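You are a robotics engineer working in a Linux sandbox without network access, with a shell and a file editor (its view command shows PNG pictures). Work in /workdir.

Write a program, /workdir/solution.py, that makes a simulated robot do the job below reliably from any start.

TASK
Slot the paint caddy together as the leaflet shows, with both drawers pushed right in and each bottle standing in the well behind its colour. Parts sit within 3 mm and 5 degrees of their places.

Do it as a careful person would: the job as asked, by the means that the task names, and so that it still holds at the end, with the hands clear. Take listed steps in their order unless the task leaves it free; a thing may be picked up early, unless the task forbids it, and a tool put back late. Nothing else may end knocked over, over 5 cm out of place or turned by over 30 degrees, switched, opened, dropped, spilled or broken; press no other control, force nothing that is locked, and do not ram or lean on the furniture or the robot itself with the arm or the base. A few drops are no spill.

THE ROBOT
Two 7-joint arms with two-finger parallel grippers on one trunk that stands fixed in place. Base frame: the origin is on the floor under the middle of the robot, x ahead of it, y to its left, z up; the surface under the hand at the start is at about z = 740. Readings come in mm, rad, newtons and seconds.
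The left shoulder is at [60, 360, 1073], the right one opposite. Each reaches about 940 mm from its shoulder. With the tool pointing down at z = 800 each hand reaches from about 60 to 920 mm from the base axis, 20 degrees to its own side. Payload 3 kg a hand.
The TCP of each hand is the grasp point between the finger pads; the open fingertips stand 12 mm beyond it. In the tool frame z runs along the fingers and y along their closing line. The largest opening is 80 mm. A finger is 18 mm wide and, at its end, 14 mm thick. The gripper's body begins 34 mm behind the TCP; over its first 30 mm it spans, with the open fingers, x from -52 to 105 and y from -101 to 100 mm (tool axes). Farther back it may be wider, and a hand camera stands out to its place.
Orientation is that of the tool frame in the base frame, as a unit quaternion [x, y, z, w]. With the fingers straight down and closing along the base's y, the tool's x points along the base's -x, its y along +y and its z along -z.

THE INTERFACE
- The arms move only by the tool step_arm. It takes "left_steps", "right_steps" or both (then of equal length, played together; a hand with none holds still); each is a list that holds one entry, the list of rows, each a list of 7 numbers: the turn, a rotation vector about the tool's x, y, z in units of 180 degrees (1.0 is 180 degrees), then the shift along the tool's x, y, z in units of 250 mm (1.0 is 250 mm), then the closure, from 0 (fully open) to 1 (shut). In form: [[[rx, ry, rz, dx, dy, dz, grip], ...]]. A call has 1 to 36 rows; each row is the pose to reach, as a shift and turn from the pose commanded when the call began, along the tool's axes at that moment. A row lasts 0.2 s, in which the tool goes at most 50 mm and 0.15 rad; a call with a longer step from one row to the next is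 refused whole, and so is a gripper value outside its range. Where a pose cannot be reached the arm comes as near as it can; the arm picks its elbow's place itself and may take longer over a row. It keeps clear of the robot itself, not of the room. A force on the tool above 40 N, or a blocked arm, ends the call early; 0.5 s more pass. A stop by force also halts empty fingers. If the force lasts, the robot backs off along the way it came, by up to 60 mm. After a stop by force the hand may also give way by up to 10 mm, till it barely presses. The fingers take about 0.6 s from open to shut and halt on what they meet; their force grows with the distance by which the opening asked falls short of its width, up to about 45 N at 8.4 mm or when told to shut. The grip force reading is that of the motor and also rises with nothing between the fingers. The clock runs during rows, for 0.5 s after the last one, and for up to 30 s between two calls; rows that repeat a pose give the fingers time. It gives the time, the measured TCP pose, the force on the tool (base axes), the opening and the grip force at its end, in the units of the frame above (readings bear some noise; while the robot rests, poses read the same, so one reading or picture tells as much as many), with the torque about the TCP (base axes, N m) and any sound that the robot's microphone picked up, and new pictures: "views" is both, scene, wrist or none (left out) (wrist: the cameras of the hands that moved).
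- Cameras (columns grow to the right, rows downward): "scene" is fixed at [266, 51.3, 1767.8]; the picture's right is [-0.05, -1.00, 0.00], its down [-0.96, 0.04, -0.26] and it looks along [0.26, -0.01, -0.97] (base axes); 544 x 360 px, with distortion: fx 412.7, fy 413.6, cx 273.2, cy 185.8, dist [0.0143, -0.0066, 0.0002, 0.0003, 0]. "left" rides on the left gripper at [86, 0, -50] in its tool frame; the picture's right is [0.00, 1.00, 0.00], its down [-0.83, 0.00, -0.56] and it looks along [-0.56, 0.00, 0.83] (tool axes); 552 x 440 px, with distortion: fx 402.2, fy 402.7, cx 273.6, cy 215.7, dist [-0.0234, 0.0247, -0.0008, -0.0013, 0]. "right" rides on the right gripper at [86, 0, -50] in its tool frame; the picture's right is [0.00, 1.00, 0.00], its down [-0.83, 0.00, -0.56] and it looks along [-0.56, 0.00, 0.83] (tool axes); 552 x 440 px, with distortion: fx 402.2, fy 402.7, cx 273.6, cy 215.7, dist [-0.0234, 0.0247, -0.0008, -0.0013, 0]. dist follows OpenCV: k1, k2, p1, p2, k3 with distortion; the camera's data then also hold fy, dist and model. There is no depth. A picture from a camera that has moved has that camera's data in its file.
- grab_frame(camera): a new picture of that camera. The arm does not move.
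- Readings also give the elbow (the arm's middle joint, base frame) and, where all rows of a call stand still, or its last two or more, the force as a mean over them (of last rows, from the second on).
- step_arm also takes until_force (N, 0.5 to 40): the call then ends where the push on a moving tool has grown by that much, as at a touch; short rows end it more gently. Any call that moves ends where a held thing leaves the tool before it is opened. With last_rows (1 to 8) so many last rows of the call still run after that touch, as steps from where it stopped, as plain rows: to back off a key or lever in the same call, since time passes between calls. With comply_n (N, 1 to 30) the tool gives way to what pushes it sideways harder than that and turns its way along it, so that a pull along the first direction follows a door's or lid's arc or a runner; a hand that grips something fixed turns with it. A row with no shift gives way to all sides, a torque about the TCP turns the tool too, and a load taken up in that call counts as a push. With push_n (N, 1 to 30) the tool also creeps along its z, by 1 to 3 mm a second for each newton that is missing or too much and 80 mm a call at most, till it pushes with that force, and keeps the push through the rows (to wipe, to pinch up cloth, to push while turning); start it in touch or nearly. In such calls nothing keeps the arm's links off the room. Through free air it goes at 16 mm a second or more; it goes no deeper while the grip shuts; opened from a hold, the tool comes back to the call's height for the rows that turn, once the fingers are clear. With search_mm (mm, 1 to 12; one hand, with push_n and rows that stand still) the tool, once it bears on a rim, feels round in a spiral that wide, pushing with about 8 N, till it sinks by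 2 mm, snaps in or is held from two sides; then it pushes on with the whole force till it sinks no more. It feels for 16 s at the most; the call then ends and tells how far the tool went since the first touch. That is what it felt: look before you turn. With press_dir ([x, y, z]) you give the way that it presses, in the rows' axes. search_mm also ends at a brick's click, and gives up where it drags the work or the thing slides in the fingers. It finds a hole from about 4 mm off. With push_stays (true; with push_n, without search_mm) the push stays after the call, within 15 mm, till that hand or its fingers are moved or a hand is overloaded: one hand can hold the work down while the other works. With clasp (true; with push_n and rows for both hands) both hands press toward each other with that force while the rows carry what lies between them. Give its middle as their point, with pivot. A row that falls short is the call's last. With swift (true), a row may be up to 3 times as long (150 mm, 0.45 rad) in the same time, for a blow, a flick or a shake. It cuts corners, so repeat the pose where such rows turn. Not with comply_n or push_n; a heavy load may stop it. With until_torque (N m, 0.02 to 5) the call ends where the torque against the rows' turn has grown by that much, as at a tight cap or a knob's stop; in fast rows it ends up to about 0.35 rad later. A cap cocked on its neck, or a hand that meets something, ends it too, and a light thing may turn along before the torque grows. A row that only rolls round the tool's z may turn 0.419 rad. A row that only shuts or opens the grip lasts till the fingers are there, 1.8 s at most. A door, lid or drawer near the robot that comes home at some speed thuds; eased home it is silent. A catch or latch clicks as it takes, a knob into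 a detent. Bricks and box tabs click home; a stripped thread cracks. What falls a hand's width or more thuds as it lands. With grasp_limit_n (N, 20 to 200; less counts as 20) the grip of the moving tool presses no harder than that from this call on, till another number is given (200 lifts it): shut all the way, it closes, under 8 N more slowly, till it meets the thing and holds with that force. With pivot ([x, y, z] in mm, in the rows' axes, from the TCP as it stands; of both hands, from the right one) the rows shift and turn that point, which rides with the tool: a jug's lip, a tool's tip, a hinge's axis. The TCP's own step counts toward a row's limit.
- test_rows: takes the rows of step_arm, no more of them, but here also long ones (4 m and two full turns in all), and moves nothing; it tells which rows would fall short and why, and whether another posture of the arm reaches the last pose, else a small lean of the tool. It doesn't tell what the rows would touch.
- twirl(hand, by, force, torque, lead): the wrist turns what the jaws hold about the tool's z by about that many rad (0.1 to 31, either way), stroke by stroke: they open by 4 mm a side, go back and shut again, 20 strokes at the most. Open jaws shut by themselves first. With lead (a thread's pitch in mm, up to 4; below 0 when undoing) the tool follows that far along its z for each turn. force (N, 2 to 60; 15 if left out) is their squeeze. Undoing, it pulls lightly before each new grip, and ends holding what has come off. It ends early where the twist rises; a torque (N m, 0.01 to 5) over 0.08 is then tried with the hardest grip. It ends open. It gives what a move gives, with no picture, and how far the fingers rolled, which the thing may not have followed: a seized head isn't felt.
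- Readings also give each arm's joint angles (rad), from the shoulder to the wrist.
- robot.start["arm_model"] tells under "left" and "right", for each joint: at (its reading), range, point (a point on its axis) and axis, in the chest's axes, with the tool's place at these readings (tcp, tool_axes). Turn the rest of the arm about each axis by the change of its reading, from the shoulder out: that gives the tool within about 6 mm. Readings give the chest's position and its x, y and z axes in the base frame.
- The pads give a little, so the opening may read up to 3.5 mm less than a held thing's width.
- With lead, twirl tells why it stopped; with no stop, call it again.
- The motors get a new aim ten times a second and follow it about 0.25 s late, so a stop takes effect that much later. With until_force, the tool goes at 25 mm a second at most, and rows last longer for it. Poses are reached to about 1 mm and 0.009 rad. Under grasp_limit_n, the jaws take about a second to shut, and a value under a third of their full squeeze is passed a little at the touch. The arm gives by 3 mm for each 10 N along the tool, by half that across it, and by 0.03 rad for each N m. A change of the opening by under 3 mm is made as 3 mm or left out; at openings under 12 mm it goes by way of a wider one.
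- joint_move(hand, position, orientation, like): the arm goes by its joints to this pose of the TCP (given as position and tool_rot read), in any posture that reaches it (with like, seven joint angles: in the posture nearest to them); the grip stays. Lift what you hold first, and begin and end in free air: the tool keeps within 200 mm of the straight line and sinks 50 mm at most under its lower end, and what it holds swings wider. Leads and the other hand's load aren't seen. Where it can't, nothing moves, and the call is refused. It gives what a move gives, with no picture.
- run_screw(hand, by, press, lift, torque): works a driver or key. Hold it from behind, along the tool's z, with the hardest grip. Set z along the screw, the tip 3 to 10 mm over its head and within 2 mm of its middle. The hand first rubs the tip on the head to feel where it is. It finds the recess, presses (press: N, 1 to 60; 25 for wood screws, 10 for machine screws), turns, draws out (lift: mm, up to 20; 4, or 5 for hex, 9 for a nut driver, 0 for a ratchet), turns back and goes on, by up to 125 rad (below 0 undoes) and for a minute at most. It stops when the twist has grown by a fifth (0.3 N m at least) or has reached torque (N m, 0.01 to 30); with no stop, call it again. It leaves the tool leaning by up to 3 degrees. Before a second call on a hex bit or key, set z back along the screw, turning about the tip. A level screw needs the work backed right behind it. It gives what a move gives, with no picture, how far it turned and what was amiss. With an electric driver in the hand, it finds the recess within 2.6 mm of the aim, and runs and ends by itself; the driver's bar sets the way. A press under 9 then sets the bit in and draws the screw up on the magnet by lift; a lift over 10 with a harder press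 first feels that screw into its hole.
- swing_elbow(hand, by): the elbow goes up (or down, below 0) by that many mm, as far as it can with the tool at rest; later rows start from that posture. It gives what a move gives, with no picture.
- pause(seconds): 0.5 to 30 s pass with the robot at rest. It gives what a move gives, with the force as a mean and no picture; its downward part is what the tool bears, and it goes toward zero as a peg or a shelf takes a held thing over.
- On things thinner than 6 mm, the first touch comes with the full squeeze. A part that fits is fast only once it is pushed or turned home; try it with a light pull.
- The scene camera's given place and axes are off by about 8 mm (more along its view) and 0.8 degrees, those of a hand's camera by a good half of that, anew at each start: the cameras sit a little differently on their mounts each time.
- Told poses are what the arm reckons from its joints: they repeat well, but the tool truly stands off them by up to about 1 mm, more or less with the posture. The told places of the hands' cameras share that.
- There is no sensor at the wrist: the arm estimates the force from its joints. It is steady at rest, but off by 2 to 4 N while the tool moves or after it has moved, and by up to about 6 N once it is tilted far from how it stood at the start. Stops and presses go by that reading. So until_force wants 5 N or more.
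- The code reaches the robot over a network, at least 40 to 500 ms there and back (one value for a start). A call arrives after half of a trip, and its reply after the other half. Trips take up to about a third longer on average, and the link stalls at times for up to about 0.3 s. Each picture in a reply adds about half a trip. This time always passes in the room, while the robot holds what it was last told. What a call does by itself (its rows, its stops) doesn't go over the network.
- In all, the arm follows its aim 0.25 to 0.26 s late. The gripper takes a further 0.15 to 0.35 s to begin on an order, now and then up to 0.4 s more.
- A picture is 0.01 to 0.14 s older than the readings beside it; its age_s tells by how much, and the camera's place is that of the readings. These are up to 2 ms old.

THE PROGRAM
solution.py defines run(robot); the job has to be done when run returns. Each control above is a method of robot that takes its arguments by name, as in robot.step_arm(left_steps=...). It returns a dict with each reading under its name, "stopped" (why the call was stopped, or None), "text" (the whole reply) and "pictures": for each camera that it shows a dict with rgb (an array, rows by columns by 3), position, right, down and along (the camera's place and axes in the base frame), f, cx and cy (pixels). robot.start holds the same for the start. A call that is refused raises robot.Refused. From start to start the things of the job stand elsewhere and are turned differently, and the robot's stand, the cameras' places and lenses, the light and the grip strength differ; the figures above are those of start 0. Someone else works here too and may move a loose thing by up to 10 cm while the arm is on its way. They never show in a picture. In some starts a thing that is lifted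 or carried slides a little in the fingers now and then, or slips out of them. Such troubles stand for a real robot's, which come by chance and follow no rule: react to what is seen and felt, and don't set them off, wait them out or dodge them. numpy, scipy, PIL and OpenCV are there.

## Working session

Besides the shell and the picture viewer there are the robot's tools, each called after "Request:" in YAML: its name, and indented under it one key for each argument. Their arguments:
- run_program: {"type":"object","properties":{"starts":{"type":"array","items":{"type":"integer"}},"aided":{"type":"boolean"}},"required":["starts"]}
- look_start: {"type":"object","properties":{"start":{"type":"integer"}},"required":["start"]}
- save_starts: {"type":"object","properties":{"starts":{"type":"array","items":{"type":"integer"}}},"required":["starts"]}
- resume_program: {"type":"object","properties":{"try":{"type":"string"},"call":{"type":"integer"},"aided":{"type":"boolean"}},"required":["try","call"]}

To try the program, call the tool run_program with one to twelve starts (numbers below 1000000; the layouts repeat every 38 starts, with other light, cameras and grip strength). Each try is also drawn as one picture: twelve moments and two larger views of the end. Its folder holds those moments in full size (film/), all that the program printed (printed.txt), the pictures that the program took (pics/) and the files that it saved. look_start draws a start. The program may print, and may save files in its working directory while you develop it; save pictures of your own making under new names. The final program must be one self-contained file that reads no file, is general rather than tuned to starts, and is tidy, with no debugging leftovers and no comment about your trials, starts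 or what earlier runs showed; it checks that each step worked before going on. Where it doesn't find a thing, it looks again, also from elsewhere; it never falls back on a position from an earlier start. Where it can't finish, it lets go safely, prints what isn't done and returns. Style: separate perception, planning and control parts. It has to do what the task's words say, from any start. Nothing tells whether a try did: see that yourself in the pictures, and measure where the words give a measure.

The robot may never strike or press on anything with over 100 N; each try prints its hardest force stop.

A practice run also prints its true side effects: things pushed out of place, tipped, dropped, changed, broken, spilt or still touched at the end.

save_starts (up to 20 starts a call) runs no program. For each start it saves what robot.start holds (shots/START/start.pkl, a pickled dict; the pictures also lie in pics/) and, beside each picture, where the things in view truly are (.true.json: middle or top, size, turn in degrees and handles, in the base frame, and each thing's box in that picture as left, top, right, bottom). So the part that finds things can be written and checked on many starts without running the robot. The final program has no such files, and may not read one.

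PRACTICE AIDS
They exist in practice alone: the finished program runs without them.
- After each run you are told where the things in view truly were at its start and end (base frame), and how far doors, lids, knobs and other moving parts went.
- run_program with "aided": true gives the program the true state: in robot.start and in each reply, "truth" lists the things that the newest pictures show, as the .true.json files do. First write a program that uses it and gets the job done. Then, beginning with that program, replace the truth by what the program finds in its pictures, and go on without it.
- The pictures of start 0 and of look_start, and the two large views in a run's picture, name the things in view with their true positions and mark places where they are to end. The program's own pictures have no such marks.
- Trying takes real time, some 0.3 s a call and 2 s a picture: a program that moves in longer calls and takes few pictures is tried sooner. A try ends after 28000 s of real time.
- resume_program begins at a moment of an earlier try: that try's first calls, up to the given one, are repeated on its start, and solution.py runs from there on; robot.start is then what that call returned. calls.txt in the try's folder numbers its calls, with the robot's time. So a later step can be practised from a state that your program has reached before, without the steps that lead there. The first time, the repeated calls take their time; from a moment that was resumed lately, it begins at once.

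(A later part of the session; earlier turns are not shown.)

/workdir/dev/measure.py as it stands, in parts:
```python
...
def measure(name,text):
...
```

Request:
run_program:
  starts: [500024,500025,500026,500027,500028,500029,500030,500031,500032,500033,500034,500035]

```text
start 500024: the program ran to its end; ended at 827 s after 425 calls; force stops 0; side effects: none; picture: runs/053_start500024/film.png
truly, at the start (base frame, mm): slotted caddy base middle [716.0, -43.0, 748.0], turned 83.0 degrees; short upright panel middle [618.0, 132.0, 778.0], turned -91.0 degrees; short upright panel middle [660.0, 131.0, 778.0], turned -91.0 degrees; short upright panel middle [701.0, 130.0, 778.0], turned -91.0 degrees; long back panel middle [743.0, 130.0, 778.0], turned -91.0 degrees; caddy top middle [779.0, -334.0, 751.0], turned 80.0 degrees; small caddy drawer middle [507.0, -169.0, 761.0], turned -158.0 degrees; small caddy drawer middle [707.0, -183.0, 761.0], turned -102.0 degrees; sealed red wash middle [567.0, -57.0, 779.0], turned 33.0 degrees; sealed green wash middle [818.0, 230.0, 779.0], turned 14.0 degrees; sealed blue wash middle [521.0, 8.0, 779.0], turned -33.0 degrees; panel holder middle [680.0, 131.0, 748.0], turned -91.0 degrees; clamp bar middle [730.0, 425.0, 745.0], turned -87.0 degrees; figurine middle [615.0, -655.0, 753.0], turned -75.0 degrees; model barrel middle [525.0, -665.0, 752.0], turned -90.0 degrees
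truly, at the end (base frame, mm): slotted caddy base middle [723.0, -60.0, 748.0], turned -90.0 degrees; short upright panel middle [720.0, 6.0, 778.0], turned 0.0 degrees; short upright panel middle [720.0, -126.0, 778.0], turned 0.0 degrees; long back panel middle [757.0, -60.0, 778.0], turned -90.0 degrees; caddy top middle [724.0, -60.0, 812.0], turned -90.0 degrees; small caddy drawer middle [720.0, -28.0, 777.0], turned -90.0 degrees; small caddy drawer middle [720.0, -93.0, 777.0], turned -90.0 degrees; sealed red wash middle [720.0, -21.0, 848.0], turned 127.0 degrees; sealed green wash middle [720.0, -60.0, 848.0], turned -65.0 degrees; sealed blue wash middle [721.0, -99.0, 848.0], turned -79.0 degrees; model barrel middle [525.0, -665.0, 752.0], turned -90.0 degrees; pink mould half middle [630.0, 460.0, 749.0], turned -97.0 degrees; figurine middle [615.0, -655.0, 753.0], turned -75.0 degrees
placing of the base: the drawer has slipped out of the fingers
third short panel: the short panel has slipped out of the fingers
The caddy is put together.

start 500025: the program ran to its end; ended at 508 s after 272 calls; force stops 0; side effects: none; picture: runs/053_start500025/film.png
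truly, at the start (base frame, mm): slotted caddy base middle [586.0, 3.0, 748.0], turned 31.0 degrees; short upright panel middle [555.0, 242.0, 778.0], turned -111.0 degrees; short upright panel middle [595.0, 227.0, 778.0], turned -111.0 degrees; short upright panel middle [634.0, 212.0, 778.0], turned -111.0 degrees; long back panel middle [673.0, 196.0, 778.0], turned -111.0 degrees; caddy top middle [774.0, -256.0, 751.0], turned -100.0 degrees; small caddy drawer middle [518.0, -175.0, 761.0], turned -83.0 degrees; small caddy drawer middle [655.0, -159.0, 761.0], turned 16.0 degrees; sealed red wash middle [746.0, -127.0, 779.0], turned -156.0 degrees; sealed green wash middle [835.0, 8.0, 779.0], turned 169.0 degrees; sealed blue wash middle [832.0, -58.0, 779.0], turned 69.0 degrees; panel holder middle [614.0, 219.0, 748.0], turned -111.0 degrees; pink mould half middle [630.0, 460.0, 749.0], turned -97.0 degrees; clamp bar middle [730.0, 425.0, 745.0], turned -87.0 degrees
truly, at the end (base frame, mm): long back panel middle [615.0, 22.0, 778.0], turned -88.0 degrees; caddy top middle [583.0, 21.0, 811.0], turned -88.0 degrees; sealed red wash middle [578.0, 60.0, 848.0], turned -69.0 degrees; sealed green wash middle [578.0, 21.0, 848.0], turned 95.0 degrees; sealed blue wash middle [580.0, -16.0, 848.0], turned 44.0 degrees; model barrel middle [525.0, -665.0, 752.0], turned -90.0 degrees; pink mould half middle [630.0, 460.0, 749.0], turned -97.0 degrees; figurine middle [615.0, -655.0, 753.0], turned -75.0 degrees
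The caddy is put together.

start 500026: the program ran to its end; ended at 713 s after 351 calls; force stops 0; side effects: none; picture: runs/053_start500026/film.png
truly, at the start (base frame, mm): slotted caddy base middle [753.0, -115.0, 748.0], turned -157.0 degrees; short upright panel middle [686.0, 111.0, 778.0], turned -74.0 degrees; short upright panel middle [727.0, 122.0, 778.0], turned -74.0 degrees; short upright panel middle [767.0, 134.0, 778.0], turned -74.0 degrees; long back panel middle [808.0, 145.0, 778.0], turned -74.0 degrees; caddy top middle [791.0, -335.0, 751.0], turned -100.0 degrees; small caddy drawer middle [669.0, -251.0, 761.0], turned -82.0 degrees; small caddy drawer middle [539.0, -325.0, 761.0], turned -95.0 degrees; sealed red wash middle [456.0, -177.0, 779.0], turned 147.0 degrees; sealed green wash middle [585.0, 2.0, 779.0], turned -49.0 degrees; sealed blue wash middle [856.0, -219.0, 779.0], turned -170.0 degrees; panel holder middle [747.0, 128.0, 748.0], turned -74.0 degrees; pink mould half middle [630.0, 410.0, 749.0], turned -97.0 degrees; clamp bar middle [730.0, 375.0, 745.0], turned -87.0 degrees
truly, at the end (base frame, mm): slotted caddy base middle [665.0, -82.0, 748.0], turned -121.0 degrees; short upright panel middle [696.0, -24.0, 778.0], turned -31.0 degrees; short upright panel middle [628.0, -137.0, 778.0], turned -31.0 degrees; long back panel middle [693.0, -99.0, 778.0], turned -121.0 degrees; caddy top middle [666.0, -82.0, 812.0], turned -121.0 degrees; sealed red wash middle [682.0, -47.0, 849.0], turned 5.0 degrees; sealed green wash middle [662.0, -80.0, 849.0], turned -169.0 degrees; sealed blue wash middle [643.0, -113.0, 849.0], turned 148.0 degrees; model barrel middle [525.0,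 -715.0, 752.0], turned -90.0 degrees
top: the top has slipped out of the fingers
The caddy is put together.

start 500027: the program ran to its end; ended at 670 s after 319 calls; force stops 0; side effects: none; picture: runs/053_start500027/film.png
truly, at the start (base frame, mm): slotted caddy base middle [700.0, -83.0, 748.0], turned -92.0 degrees; short upright panel middle [571.0, 89.0, 778.0], turned -56.0 degrees; short upright panel middle [605.0, 112.0, 778.0], turned -56.0 degrees; short upright panel middle [640.0, 136.0, 778.0], turned -56.0 degrees; long back panel middle [675.0, 159.0, 778.0], turned -56.0 degrees; caddy top middle [785.0, -310.0, 751.0], turned 90.0 degrees; small caddy drawer middle [549.0, -218.0, 761.0], turned -127.0 degrees; small caddy drawer middle [644.0, -338.0, 761.0], turned -141.0 degrees; sealed red wash middle [845.0, -143.0, 779.0], turned 93.0 degrees; sealed green wash middle [609.0, -17.0, 779.0], turned 133.0 degrees; sealed blue wash middle [643.0, -213.0, 779.0], turned -23.0 degrees; panel holder middle [623.0, 124.0, 748.0], turned -56.0 degrees; clamp bar middle [730.0, 375.0, 745.0], turned -87.0 degrees; pink mould half middle [630.0, 410.0, 749.0], turned -97.0 degrees; sealed casting stone tub middle [1000.0, 255.0, 813.0], turned -98.0 degrees
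truly, at the end (base frame, mm): slotted caddy base middle [486.0, -62.0, 748.0], turned -105.0 degrees; short upright panel middle [499.0, 2.0, 778.0], turned -15.0 degrees; short upright panel middle [465.0, -125.0, 778.0], turned -15.0 degrees; long back panel middle [518.0, -71.0, 778.0], turned -105.0 degrees; caddy top middle [486.0, -62.0, 811.0], turned -105.0 degrees; sealed red wash middle [491.0, -25.0, 848.0], turned -55.0 degrees; sealed green wash middle [482.0, -62.0, 848.0], turned -2.0 degrees; sealed blue wash middle [474.0, -98.0, 848.0], turned -68.0 degrees; model barrel middle [525.0, -715.0, 752.0], turned -90.0 degrees
The caddy is put together.

start 500028: the program ran to its end; ended at 521 s after 295 calls; force stops 0; side effects: none; picture: runs/053_start500028/film.png
truly, at the start (base frame, mm): slotted caddy base middle [542.0, -57.0, 748.0], turned -17.0 degrees; short upright panel middle [566.0, 101.0, 778.0], turned -53.0 degrees; short upright panel middle [600.0, 126.0, 778.0], turned -53.0 degrees; short upright panel middle [633.0, 152.0, 778.0], turned -53.0 degrees; long back panel middle [667.0, 177.0, 778.0], turned -53.0 degrees; caddy top middle [760.0, -162.0, 751.0], turned -85.0 degrees; small caddy drawer middle [575.0, -199.0, 761.0], turned -95.0 degrees; small caddy drawer middle [584.0, -294.0, 761.0], turned 41.0 degrees; sealed red wash middle [725.0, -287.0, 779.0], turned 152.0 degrees; sealed green wash middle [794.0, 65.0, 779.0], turned -5.0 degrees; sealed blue wash middle [704.0, -32.0, 779.0], turned 140.0 degrees; panel holder middle [617.0, 139.0, 748.0], turned -53.0 degrees; pink mould half middle [630.0, 410.0, 749.0], turned -97.0 degrees; clamp bar middle [730.0, 375.0, 745.0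], turned -87.0 degrees
truly, at the end (base frame, mm): slotted caddy base middle [505.0, -39.0, 748.0], turned -89.0 degrees; short upright panel middle [500.0, 27.0, 778.0], turned 1.0 degrees; long back panel middle [538.0, -38.0, 778.0], turned -89.0 degrees; caddy top middle [505.0, -39.0, 812.0], turned -89.0 degrees; sealed red wash middle [502.0, 0.0, 849.0], turned -120.0 degrees; sealed green wash middle [502.0, -39.0, 849.0], turned -79.0 degrees; sealed blue wash middle [502.0, -77.0, 849.0], turned 98.0 degrees; model barrel middle [525.0, -715.0, 752.0], turned -90.0 degrees
The caddy is put together.

start 500029: the program ran to its end; ended at 598 s after 313 calls; force stops 0; side effects: none; picture: runs/053_start500029/film.png
truly, at the start (base frame, mm): slotted caddy base middle [659.0, 57.0, 748.0], turned -19.0 degrees; short upright panel middle [630.0, 214.0, 778.0], turned -79.0 degrees; short upright panel middle [671.0, 222.0, 778.0], turned -79.0 degrees; short upright panel middle [713.0, 230.0, 778.0], turned -79.0 degrees; long back panel middle [754.0, 239.0, 778.0], turned -79.0 degrees; caddy top middle [749.0, -196.0, 751.0], turned 161.0 degrees; small caddy drawer middle [567.0, -114.0, 761.0], turned 158.0 degrees; small caddy drawer middle [716.0, -345.0, 761.0], turned -126.0 degrees; sealed red wash middle [784.0, -60.0, 779.0], turned -94.0 degrees; sealed green wash middle [847.0, 137.0, 779.0], turned -127.0 degrees; sealed blue wash middle [557.0, 167.0, 779.0], turned -127.0 degrees; panel holder middle [692.0, 226.0, 748.0], turned -79.0 degrees; pink mould half middle [630.0, 460.0, 749.0], turned -97.0 degrees
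truly, at the end (base frame, mm): slotted caddy base middle [545.0, 39.0, 748.0], turned -89.0 degrees; short upright panel middle [542.0, -27.0, 778.0], turned 1.0 degrees; long back panel middle [578.0, 40.0, 778.0], turned -89.0 degrees; caddy top middle [545.0, 39.0, 811.0], turned -89.0 degrees; small caddy drawer middle [542.0, 6.0, 777.0], turned -89.0 degrees; small caddy drawer middle [541.0, 72.0, 777.0], turned -89.0 degrees; sealed red wash middle [541.0, 78.0, 848.0], turned 160.0 degrees; sealed green wash middle [541.0, 39.0, 848.0], turned 158.0 degrees; sealed blue wash middle [541.0, 1.0, 848.0], turned -115.0 degrees; model barrel middle [525.0, -665.0, 752.0], turned -90.0 degrees; pink mould half middle [630.0, 460.0, 749.0], turned -97.0 degrees; figurine middle [615.0, -655.0, 753.0], turned -75.0 degrees
top: the fingers did not get hold of the top
The caddy is put together.

start 500030: the program ran to its end; ended at 498 s after 290 calls; force stops 0; side effects: none; picture: runs/053_start500030/film.png
truly, at the start (base frame, mm): slotted caddy base middle [656.0, 112.0, 748.0], turned -76.0 degrees; short upright panel middle [536.0, 305.0, 778.0], turned -93.0 degrees; short upright panel middle [578.0, 303.0, 778.0], turned -93.0 degrees; short upright panel middle [619.0, 301.0, 778.0], turned -93.0 degrees; long back panel middle [661.0, 299.0, 778.0], turned -93.0 degrees; caddy top middle [734.0, -150.0, 751.0], turned -95.0 degrees; small caddy drawer middle [514.0, -28.0, 761.0], turned -93.0 degrees; small caddy drawer middle [605.0, -206.0, 761.0], turned 119.0 degrees; sealed red wash middle [443.0, 57.0, 779.0], turned 71.0 degrees; sealed green wash middle [764.0, 141.0, 779.0], turned -165.0 degrees; sealed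 blue wash middle [534.0, 62.0, 779.0], turned -173.0 degrees; panel holder middle [598.0, 302.0, 748.0], turned -93.0 degrees; pink mould half middle [580.0, 560.0, 749.0], turned -97.0 degrees; clamp bar middle [680.0, 525.0, 745.0], turned -87.0 degrees; paint caddy leaflet middle [913.0, 54.0, 873.0], turned -88.0 degrees; sealed casting stone tub middle [950.0, 405.0, 813.0], turned -98.0 degrees
truly, at the end (base frame, mm): slotted caddy base middle [645.0, 119.0, 748.0], turned -88.0 degrees; short upright panel middle [641.0, 119.0, 778.0], turned 2.0 degrees; short upright panel middle [643.0, 53.0, 778.0], turned 2.0 degrees; short upright panel middle [639.0, 185.0, 778.0], turned 2.0 degrees; long back panel middle [678.0, 120.0, 778.0], turned -88.0 degrees; caddy top middle [646.0, 119.0, 812.0], turned -88.0 degrees; small caddy drawer middle [641.0, 153.0, 777.0], turned -88.0 degrees; small caddy drawer middle [643.0, 86.0, 777.0], turned -88.0 degrees; sealed red wash middle [641.0, 156.0, 849.0], turned -18.0 degrees; sealed green wash middle [642.0, 118.0, 849.0], turned 106.0 degrees; sealed blue wash middle [642.0, 80.0, 849.0], turned 104.0 degrees; model barrel middle [475.0, -565.0, 752.0], turned -90.0 degrees; figurine middle [565.0, -555.0, 753.0], turned -75.0 degrees; pink mould half middle [580.0, 560.0, 749.0], turned -97.0 degrees; brown box left front ear middle [464.0, -664.0, 741.0], turned to -0.0 degrees (shut 90.0, open 0.0); brown box left side middle [551.0, -664.0, 741.0], turned to -0.0 degrees (shut 90.0, open 0.0)
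truly, parts that move: brown box left side turns from 90 (shut) to 0 (open) degrees: -0 at the start, -0 to -0 on the way, -0 at the end; brown box left front ear turns from 90 (shut) to 0 (open) degrees: -0 at the start, -0 to -0 on the way, -0 at the end
The caddy is put together.

start 500031: the program ran to its end; ended at 652 s after 294 calls; force stops 0; side effects: none; picture: runs/053_start500031/film.png
truly, at the start (base frame, mm): slotted caddy base middle [514.0, 60.0, 748.0], turned 180.0 degrees; short upright panel middle [554.0, 266.0, 778.0], turned -100.0 degrees; short upright panel middle [595.0, 259.0, 778.0], turned -100.0 degrees; short upright panel middle [637.0, 251.0, 778.0], turned -100.0 degrees; long back panel middle [678.0, 244.0, 778.0], turned -100.0 degrees; caddy top middle [724.0, -234.0, 751.0], turned 75.0 degrees; small caddy drawer middle [708.0, 25.0, 761.0], turned -121.0 degrees; small caddy drawer middle [577.0, -150.0, 761.0], turned -106.0 degrees; sealed red wash middle [652.0, 96.0, 779.0], turned -84.0 degrees; sealed green wash middle [784.0, 181.0, 779.0], turned 36.0 degrees; sealed blue wash middle [475.0, 209.0, 779.0], turned 58.0 degrees; panel holder middle [616.0, 255.0, 748.0], turned -100.0 degrees; pink mould half middle [580.0, 560.0, 749.0], turned -97.0 degrees; paint caddy leaflet middle [929.0, 70.0, 873.0], turned -90.0 degrees; clamp bar middle [680.0, 525.0, 745.0], turned -87.0 degrees
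truly, at the end (base frame, mm): slotted caddy base middle [523.0, 60.0, 748.0], turned -76.0 degrees; short upright panel middle [520.0, 59.0, 778.0], turned 14.0 degrees; short upright panel middle [536.0, -5.0, 778.0], turned 14.0 degrees; short upright panel middle [504.0, 123.0, 778.0], turned 14.0 degrees; long back panel middle [556.0, 68.0, 778.0], turned -76.0 degrees; caddy top middle [524.0, 60.0, 812.0], turned -76.0 degrees; small caddy drawer middle [528.0, 28.0, 777.0], turned -76.0 degrees; small caddy drawer middle [513.0, 92.0, 777.0], turned -76.0 degrees; sealed red wash middle [511.0, 95.0, 848.0], turned 155.0 degrees; sealed green wash middle [520.0, 58.0, 848.0], turned -36.0 degrees; sealed blue wash middle [530.0, 22.0, 848.0], turned 75.0 degrees; model barrel middle [475.0, -565.0, 752.0], turned -90.0 degrees; figurine middle [565.0, -555.0, 753.0], turned -75.0 degrees; pink mould half middle [580.0, 560.0, 749.0], turned -97.0 degrees; brown box left front ear middle [464.0, -665.0, 741.0], turned to -0.0 degrees (shut 90.0, open 0.0); brown box left side middle [551.0, -664.0, 741.0], turned to -0.0 degrees (shut 90.0, open 0.0)
truly, parts that move: brown box left front ear turns from 90 (shut) to 0 (open) degrees: -0 at the start, -0 to -0 on the way, -0 at the end; brown box left side turns from 90 (shut) to 0 (open) degrees: -0 at the start, -0 to -0 on the way, -0 at the end
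The caddy is put together.

start 500032: the program ran to its end; ended at 511 s after 283 calls; force stops 0; side effects: none; picture: runs/053_start500032/film.png
truly, at the start (base frame, mm): slotted caddy base middle [577.0, 23.0, 748.0], turned 119.0 degrees; short upright panel middle [707.0, 143.0, 778.0], turned -90.0 degrees; short upright panel middle [749.0, 143.0, 778.0], turned -90.0 degrees; short upright panel middle [791.0, 143.0, 778.0], turned -90.0 degrees; long back panel middle [833.0, 143.0, 778.0], turned -90.0 degrees; caddy top middle [761.0, -49.0, 751.0], turned 68.0 degrees; small caddy drawer middle [566.0, -163.0, 761.0], turned 87.0 degrees; small caddy drawer middle [720.0, -199.0, 761.0], turned -90.0 degrees; sealed red wash middle [778.0, -326.0, 779.0], turned 6.0 degrees; sealed green wash middle [560.0, 182.0, 779.0], turned -6.0 degrees; sealed blue wash middle [615.0, -307.0, 779.0], turned -176.0 degrees; panel holder middle [770.0, 143.0, 748.0], turned -90.0 degrees; clamp bar middle [730.0, 425.0, 745.0], turned -87.0 degrees; pink mould half middle [630.0, 460.0, 749.0], turned -97.0 degrees
truly, at the end (base frame, mm): slotted caddy base middle [563.0, 18.0, 748.0], turned -92.0 degrees; short upright panel middle [557.0, -47.0, 778.0], turned -1.0 degrees; short upright panel middle [561.0, 84.0, 778.0], turned -2.0 degrees; long back panel middle [597.0, 17.0, 778.0], turned -92.0 degrees; caddy top middle [564.0, 18.0, 812.0], turned -92.0 degrees; sealed red wash middle [561.0, 57.0, 849.0], turned 84.0 degrees; sealed green wash middle [559.0, 18.0, 849.0], turned 18.0 degrees; sealed blue wash middle [559.0, -19.0, 849.0], turned 150.0 degrees; model barrel middle [525.0, -665.0, 752.0], turned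 -90.0 degrees; pink mould half middle [630.0, 460.0, 749.0], turned -97.0 degrees; figurine middle [615.0, -655.0, 753.0], turned -75.0 degrees
The caddy is put together.

start 500033: the program ran to its end; ended at 616 s after 329 calls; force stops 0; side effects: none; picture: runs/053_start500033/film.png
truly, at the start (base frame, mm): slotted caddy base middle [623.0, 95.0, 748.0], turned 98.0 degrees; short upright panel middle [561.0, 286.0, 778.0], turned -67.0 degrees; short upright panel middle [600.0, 302.0, 778.0], turned -67.0 degrees; short upright panel middle [639.0, 319.0, 778.0], turned -67.0 degrees; long back panel middle [678.0, 335.0, 778.0], turned -67.0 degrees; caddy top middle [745.0, -123.0, 751.0], turned 83.0 degrees; small caddy drawer middle [589.0, -70.0, 761.0], turned -106.0 degrees; small caddy drawer middle [483.0, -142.0, 761.0], turned 16.0 degrees; sealed red wash middle [478.0, -26.0, 779.0], turned 86.0 degrees; sealed green wash middle [478.0, 58.0, 779.0], turned -12.0 degrees; sealed blue wash middle [774.0, 294.0, 779.0], turned -32.0 degrees; panel holder middle [619.0, 310.0, 748.0], turned -67.0 degrees; pink mould half middle [580.0, 560.0, 749.0], turned -97.0 degrees; clamp bar middle [680.0, 525.0, 745.0], turned -87.0 degrees
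truly, at the end (base frame, mm): slotted caddy base middle [683.0, 80.0, 748.0], turned -91.0 degrees; short upright panel middle [679.0, 80.0, 778.0], turned 0.0 degrees; short upright panel middle [680.0, 146.0, 778.0], turned -1.0 degrees; short upright panel middle [679.0, 14.0, 778.0], turned -1.0 degrees; long back panel middle [717.0, 80.0, 778.0], turned -91.0 degrees; caddy top middle [684.0, 80.0, 812.0], turned -91.0 degrees; small caddy drawer middle [681.0, 114.0, 777.0], turned -91.0 degrees; small caddy drawer middle [680.0, 47.0, 777.0], turned -91.0 degrees; sealed red wash middle [680.0, 118.0, 849.0], turned -4.0 degrees; sealed green wash middle [680.0, 80.0, 849.0], turned 33.0 degrees; sealed blue wash middle [680.0, 42.0, 849.0], turned -117.0 degrees; model barrel middle [475.0, -565.0, 752.0], turned -90.0 degrees; figurine middle [565.0, -555.0, 753.0], turned -75.0 degrees; brown box left front ear middle [464.0, -665.0, 741.0], turned to -0.0 degrees (shut 90.0, open 0.0); brown box left side middle [551.0, -664.0, 741.0], turned to -0.0 degrees (shut 90.0, open 0.0); model altar middle [655.0, -560.0, 750.0], turned -99.0 degrees
truly, parts that move: brown box left front ear turns from 90 (shut) to 0 (open) degrees: -0 at the start, -0 to -0 on the way, -0 at the end; brown box left side turns from 90 (shut) to 0 (open) degrees: -0 at the start, -0 to -0 on the way, -0 at the end
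second drawer: the drawer has been moved
The caddy is put together.

start 500034: the program ran to its end; ended at 853 s after 441 calls; force stops 0; side effects: none; picture: runs/053_start500034/film.png
truly, at the start (base frame, mm): slotted caddy base middle [698.0, -123.0, 748.0], turned 19.0 degrees; short upright panel middle [532.0, 169.0, 778.0], turned -125.0 degrees; short upright panel middle [566.0, 146.0, 778.0], turned -125.0 degrees; short upright panel middle [601.0, 122.0, 778.0], turned -125.0 degrees; long back panel middle [635.0, 98.0, 778.0], turned -125.0 degrees; caddy top middle [738.0, -294.0, 751.0], turned 115.0 degrees; small caddy drawer middle [558.0, -223.0, 761.0], turned 158.0 degrees; small caddy drawer middle [589.0, -362.0, 761.0], turned -154.0 degrees; sealed red wash middle [565.0, -107.0, 779.0], turned 76.0 degrees; sealed green wash middle [506.0, -93.0, 779.0], turned 50.0 degrees; sealed blue wash middle [784.0, 9.0, 779.0], turned -103.0 degrees; panel holder middle [583.0, 134.0, 748.0], turned -125.0 degrees; pink mould half middle [580.0, 410.0, 749.0], turned -97.0 degrees; clamp bar middle [680.0, 375.0, 745.0], turned -87.0 degrees
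truly, at the end (base frame, mm): slotted caddy base middle [583.0, -82.0, 748.0], turned -103.0 degrees; short upright panel middle [594.0, -17.0, 778.0], turned -13.0 degrees; short upright panel middle [565.0, -145.0, 778.0], turned 168.0 degrees; long back panel middle [616.0, -89.0, 778.0], turned -103.0 degrees; caddy top middle [584.0, -82.0, 812.0], turned -103.0 degrees; sealed red wash middle [589.0, -43.0, 849.0], turned 156.0 degrees; sealed green wash middle [580.0, -81.0, 849.0], turned -30.0 degrees; sealed blue wash middle [571.0, -118.0, 849.0], turned -177.0 degrees; model barrel middle [475.0, -715.0, 752.0], turned -90.0 degrees; figurine middle [565.0, -705.0, 753.0], turned -75.0 degrees
first short panel: the right hand did not get where it was sent
third short panel: the short panel has slipped out of the fingers
green bottle: the green bottle has slipped out of the fingers
The caddy is put together.

start 500035: the program ran to its end; ended at 566 s after 303 calls; force stops 0; side effects: none; picture: runs/053_start500035/film.png
truly, at the start (base frame, mm): slotted caddy base middle [549.0, -7.0, 748.0], turned -142.0 degrees; short upright panel middle [623.0, 241.0, 778.0], turned -104.0 degrees; short upright panel middle [664.0, 231.0, 778.0], turned -104.0 degrees; short upright panel middle [705.0, 221.0, 778.0], turned -104.0 degrees; long back panel middle [746.0, 211.0, 778.0], turned -104.0 degrees; caddy top middle [775.0, 11.0, 751.0], turned 103.0 degrees; small caddy drawer middle [683.0, -126.0, 761.0], turned -172.0 degrees; small caddy drawer middle [622.0, -274.0, 761.0], turned 64.0 degrees; sealed red wash middle [665.0, -32.0, 779.0], turned 90.0 degrees; sealed green wash middle [816.0, 167.0, 779.0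], turned 171.0 degrees; sealed blue wash middle [496.0, 113.0, 779.0], turned 74.0 degrees; panel holder middle [684.0, 226.0, 748.0], turned -104.0 degrees; pink mould half middle [630.0, 460.0, 749.0], turned -97.0 degrees; clamp bar middle [730.0, 425.0, 745.0], turned -87.0 degrees
truly, at the end (base frame, mm): slotted caddy base middle [504.0, -20.0, 748.0], turned -91.0 degrees; short upright panel middle [500.0, -20.0, 778.0], turned -2.0 degrees; short upright panel middle [499.0, -86.0, 778.0], turned -1.0 degrees; short upright panel middle [502.0, 46.0, 778.0], turned -1.0 degrees; long back panel middle [538.0, -21.0, 778.0], turned -91.0 degrees; caddy top middle [505.0, -20.0, 812.0], turned -91.0 degrees; small caddy drawer middle [500.0, -53.0, 777.0], turned -91.0 degrees; small caddy drawer middle [502.0, 13.0, 777.0], turned -92.0 degrees; sealed red wash middle [502.0, 18.0, 849.0], turned -2.0 degrees; sealed green wash middle [502.0, -21.0, 849.0], turned 95.0 degrees; sealed blue wash middle [500.0, -58.0, 849.0], turned 88.0 degrees; model barrel middle [525.0, -665.0, 752.0], turned -90.0 degrees; figurine middle [615.0, -655.0, 753.0], turned -75.0 degrees
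The caddy is put together.
```

```bash
cd /workdir && cmp <(cat src/*.py) solution.py && echo same && cat dev/last.py dev/measure.py && python dev/last.py 053 && ls runs/053_start500024
```

```text
same
"""Montage of each try's last picture: python dev/last.py run"""
import sys, glob, cv2, numpy as np
tiles=[]
for d in sorted(glob.glob(f'runs/{sys.argv[1]}_start*')):
    f=sorted(glob.glob(d+'/pics/*.png'),key=lambda p:int(p.split('/')[-1].split('_')[0]))[-1]
    im=cv2.imread(f)[20:380,76:476].copy()
    cv2.putText(im,d.split('start')[1],(5,18),0,0.6,(0,255,255),2)
    tiles.append(im)
while len(tiles)%4: tiles.append(np.zeros_like(tiles[0]))
cv2.imwrite('tmp/last.png',np.vstack([np.hstack(tiles[i:i+4]) for i in range(0,len(tiles),4)]))
"""Worst offset of the listed true end places from the nominal ones (inputs are rounded to 1 mm, 1 degree)."""
import numpy as np
N={'s':[(x,-4,30) for x in(-66,0,66)],'k':[(0,33,30)],'t':[(0,0,63)],'d':[(x,-3,29) for x in(-33,33)],
   'r':[(-38,-4,100)],'g':[(0,-4,100)],'b':[(38,-4,100)]}
def measure(name,text):
    items=[t.split() for t in text.split(';')]
    bx,by,bz,yaw=map(float,items[0]); a=np.radians(yaw); R=np.array([[np.cos(a),np.sin(a),0],[-np.sin(a),np.cos(a),0],[0,0,1]])
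    worst=(0,'');ang=0
    for k,*v in items[1:]:
        p=R@(np.array(v[:3],float)-(bx,by,bz)); worst=max(worst,(np.linalg.norm(p-np.array(N[k]),axis=1).min(),k))
        if len(v)>3:
            per=360 if k in'td' else 180
            ang=max(ang,abs((float(v[3])-yaw-(90 if k=='s' else 0)+per/2)%per-per/2))
    print(name,len(items)-1,'of 10 listed; worst %.1f mm (%s), %.0f deg'%(*worst,ang))
calls.txt
film
film.png
pics
printed.txt
solution.py
```

View /workdir/tmp/last.png

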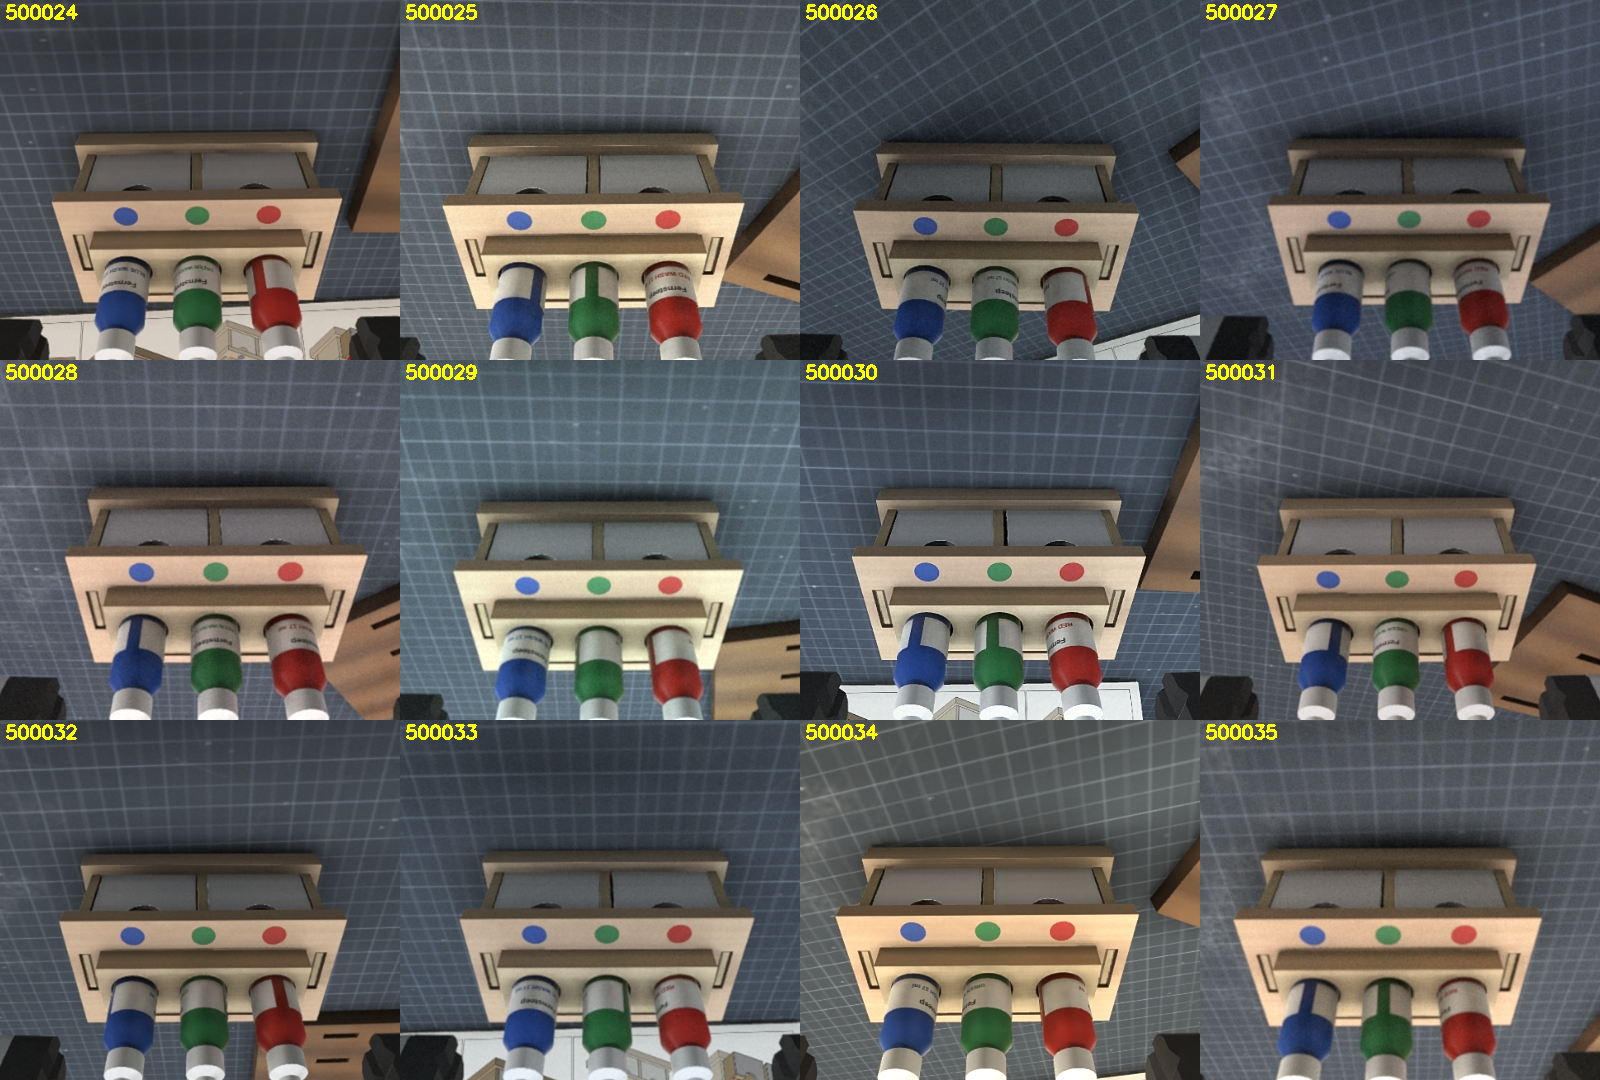

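```bash
cd /workdir/dev && python - <<'E'
from measure import measure
measure('24','723 -60 748 -90; s 720 6 778 0; s 720 -126 778 0; k 757 -60 778 -90; t 724 -60 812 -90; d 720 -28 777 -90; d 720 -93 777 -90; r 720 -21 848; g 720 -60 848; b 721 -99 848')
measure('25 (frame from top)','582.3 21 748 -88; k 615 22 778 -88; t 583 21 811 -88; r 578 60 848; g 578 21 848; b 580 -16 848')
measure('26','665 -82 748 -121; s 696 -24 778 -31; s 628 -137 778 -31; k 693 -99 778 -121; t 666 -82 812 -121; r 682 -47 849; g 662 -80 849; b 643 -113 849')
measure('27','486 -62 748 -105; s 499 2 778 -15; s 465 -125 778 -15; k 518 -71 778 -105; t 486 -62 811 -105; r 491 -25 848; g 482 -62 848; b 474 -98 848')
measure('28','505 -39 748 -89; s 500 27 778 1; k 538 -38 778 -89; t 505 -39 812 -89; r 502 0 849; g 502 -39 849; b 502 -77 849')
measure('29','545 39 748 -89; s 542 -27 778 1; k 578 40 778 -89; t 545 39 811 -89; d 542 6 777 -89; d 541 72 777 -89; r 541 78 848; g 541 39 848; b 541 1 848')
measure('30','645 119 748 -88; s 641 119 778 2; s 643 53 778 2; s 639 185 778 2; k 678 120 778 -88; t 646 119 812 -88; d 641 153 777 -88; d 643 86 777 -88; r 641 156 849; g 642 118 849; b 642 80 849')
measure('31','523 60 748 -76; s 520 59 778 14; s 536 -5 778 14; s 504 123 778 14; k 556 68 778 -76; t 524 60 812 -76; d 528 28 777 -76; d 513 92 777 -76; r 511 95 848; g 520 58 848; b 530 22 848')
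measure('32','563 18 748 -92; s 557 -47 778 -1; s 561 84 778 -2; k 597 17 778 -92; t 564 18 812 -92; r 561 57 849; g 559 18 849; b 559 -19 849')
measure('33','683 80 748 -91; s 679 80 778 0; s 680 146 778 -1; s 679 14 778 -1; k 717 80 778 -91; t 684 80 812 -91; d 681 114 777 -91; d 680 47 777 -91; r 680 118 849; g 680 80 849; b 680 42 849')
measure('34','583 -82 748 -103; s 594 -17 778 -13; s 565 -145 778 168; k 616 -89 778 -103; t 584 -82 812 -103; r 589 -43 849; g 580 -81 849; b 571 -118 849')
measure('35','504 -20 748 -91; s 500 -20 778 -2; s 499 -86 778 -1; s 502 46 778 -1; k 538 -21 778 -91; t 505 -20 812 -91; d 500 -53 777 -91; d 502 13 777 -92; r 502 18 849; g 502 -21 849; b 500 -58 849')
E
```

```text
24 9 of 10 listed; worst 2.2 mm (b), 0 deg
25 (frame from top) 5 of 10 listed; worst 1.5 mm (r), 0 deg
26 7 of 10 listed; worst 1.5 mm (b), 0 deg
27 7 of 10 listed; worst 1.7 mm (b), 0 deg
28 6 of 10 listed; worst 2.2 mm (r), 0 deg
29 8 of 10 listed; worst 1.3 mm (r), 0 deg
30 10 of 10 listed; worst 1.9 mm (r), 0 deg
31 10 of 10 listed; worst 1.7 mm (b), 0 deg
32 7 of 10 listed; worst 1.9 mm (b), 1 deg
33 10 of 10 listed; worst 1.9 mm (b), 1 deg
34 7 of 10 listed; worst 2.0 mm (r), 1 deg
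35 10 of 10 listed; worst 2.5 mm (g), 1 deg
```

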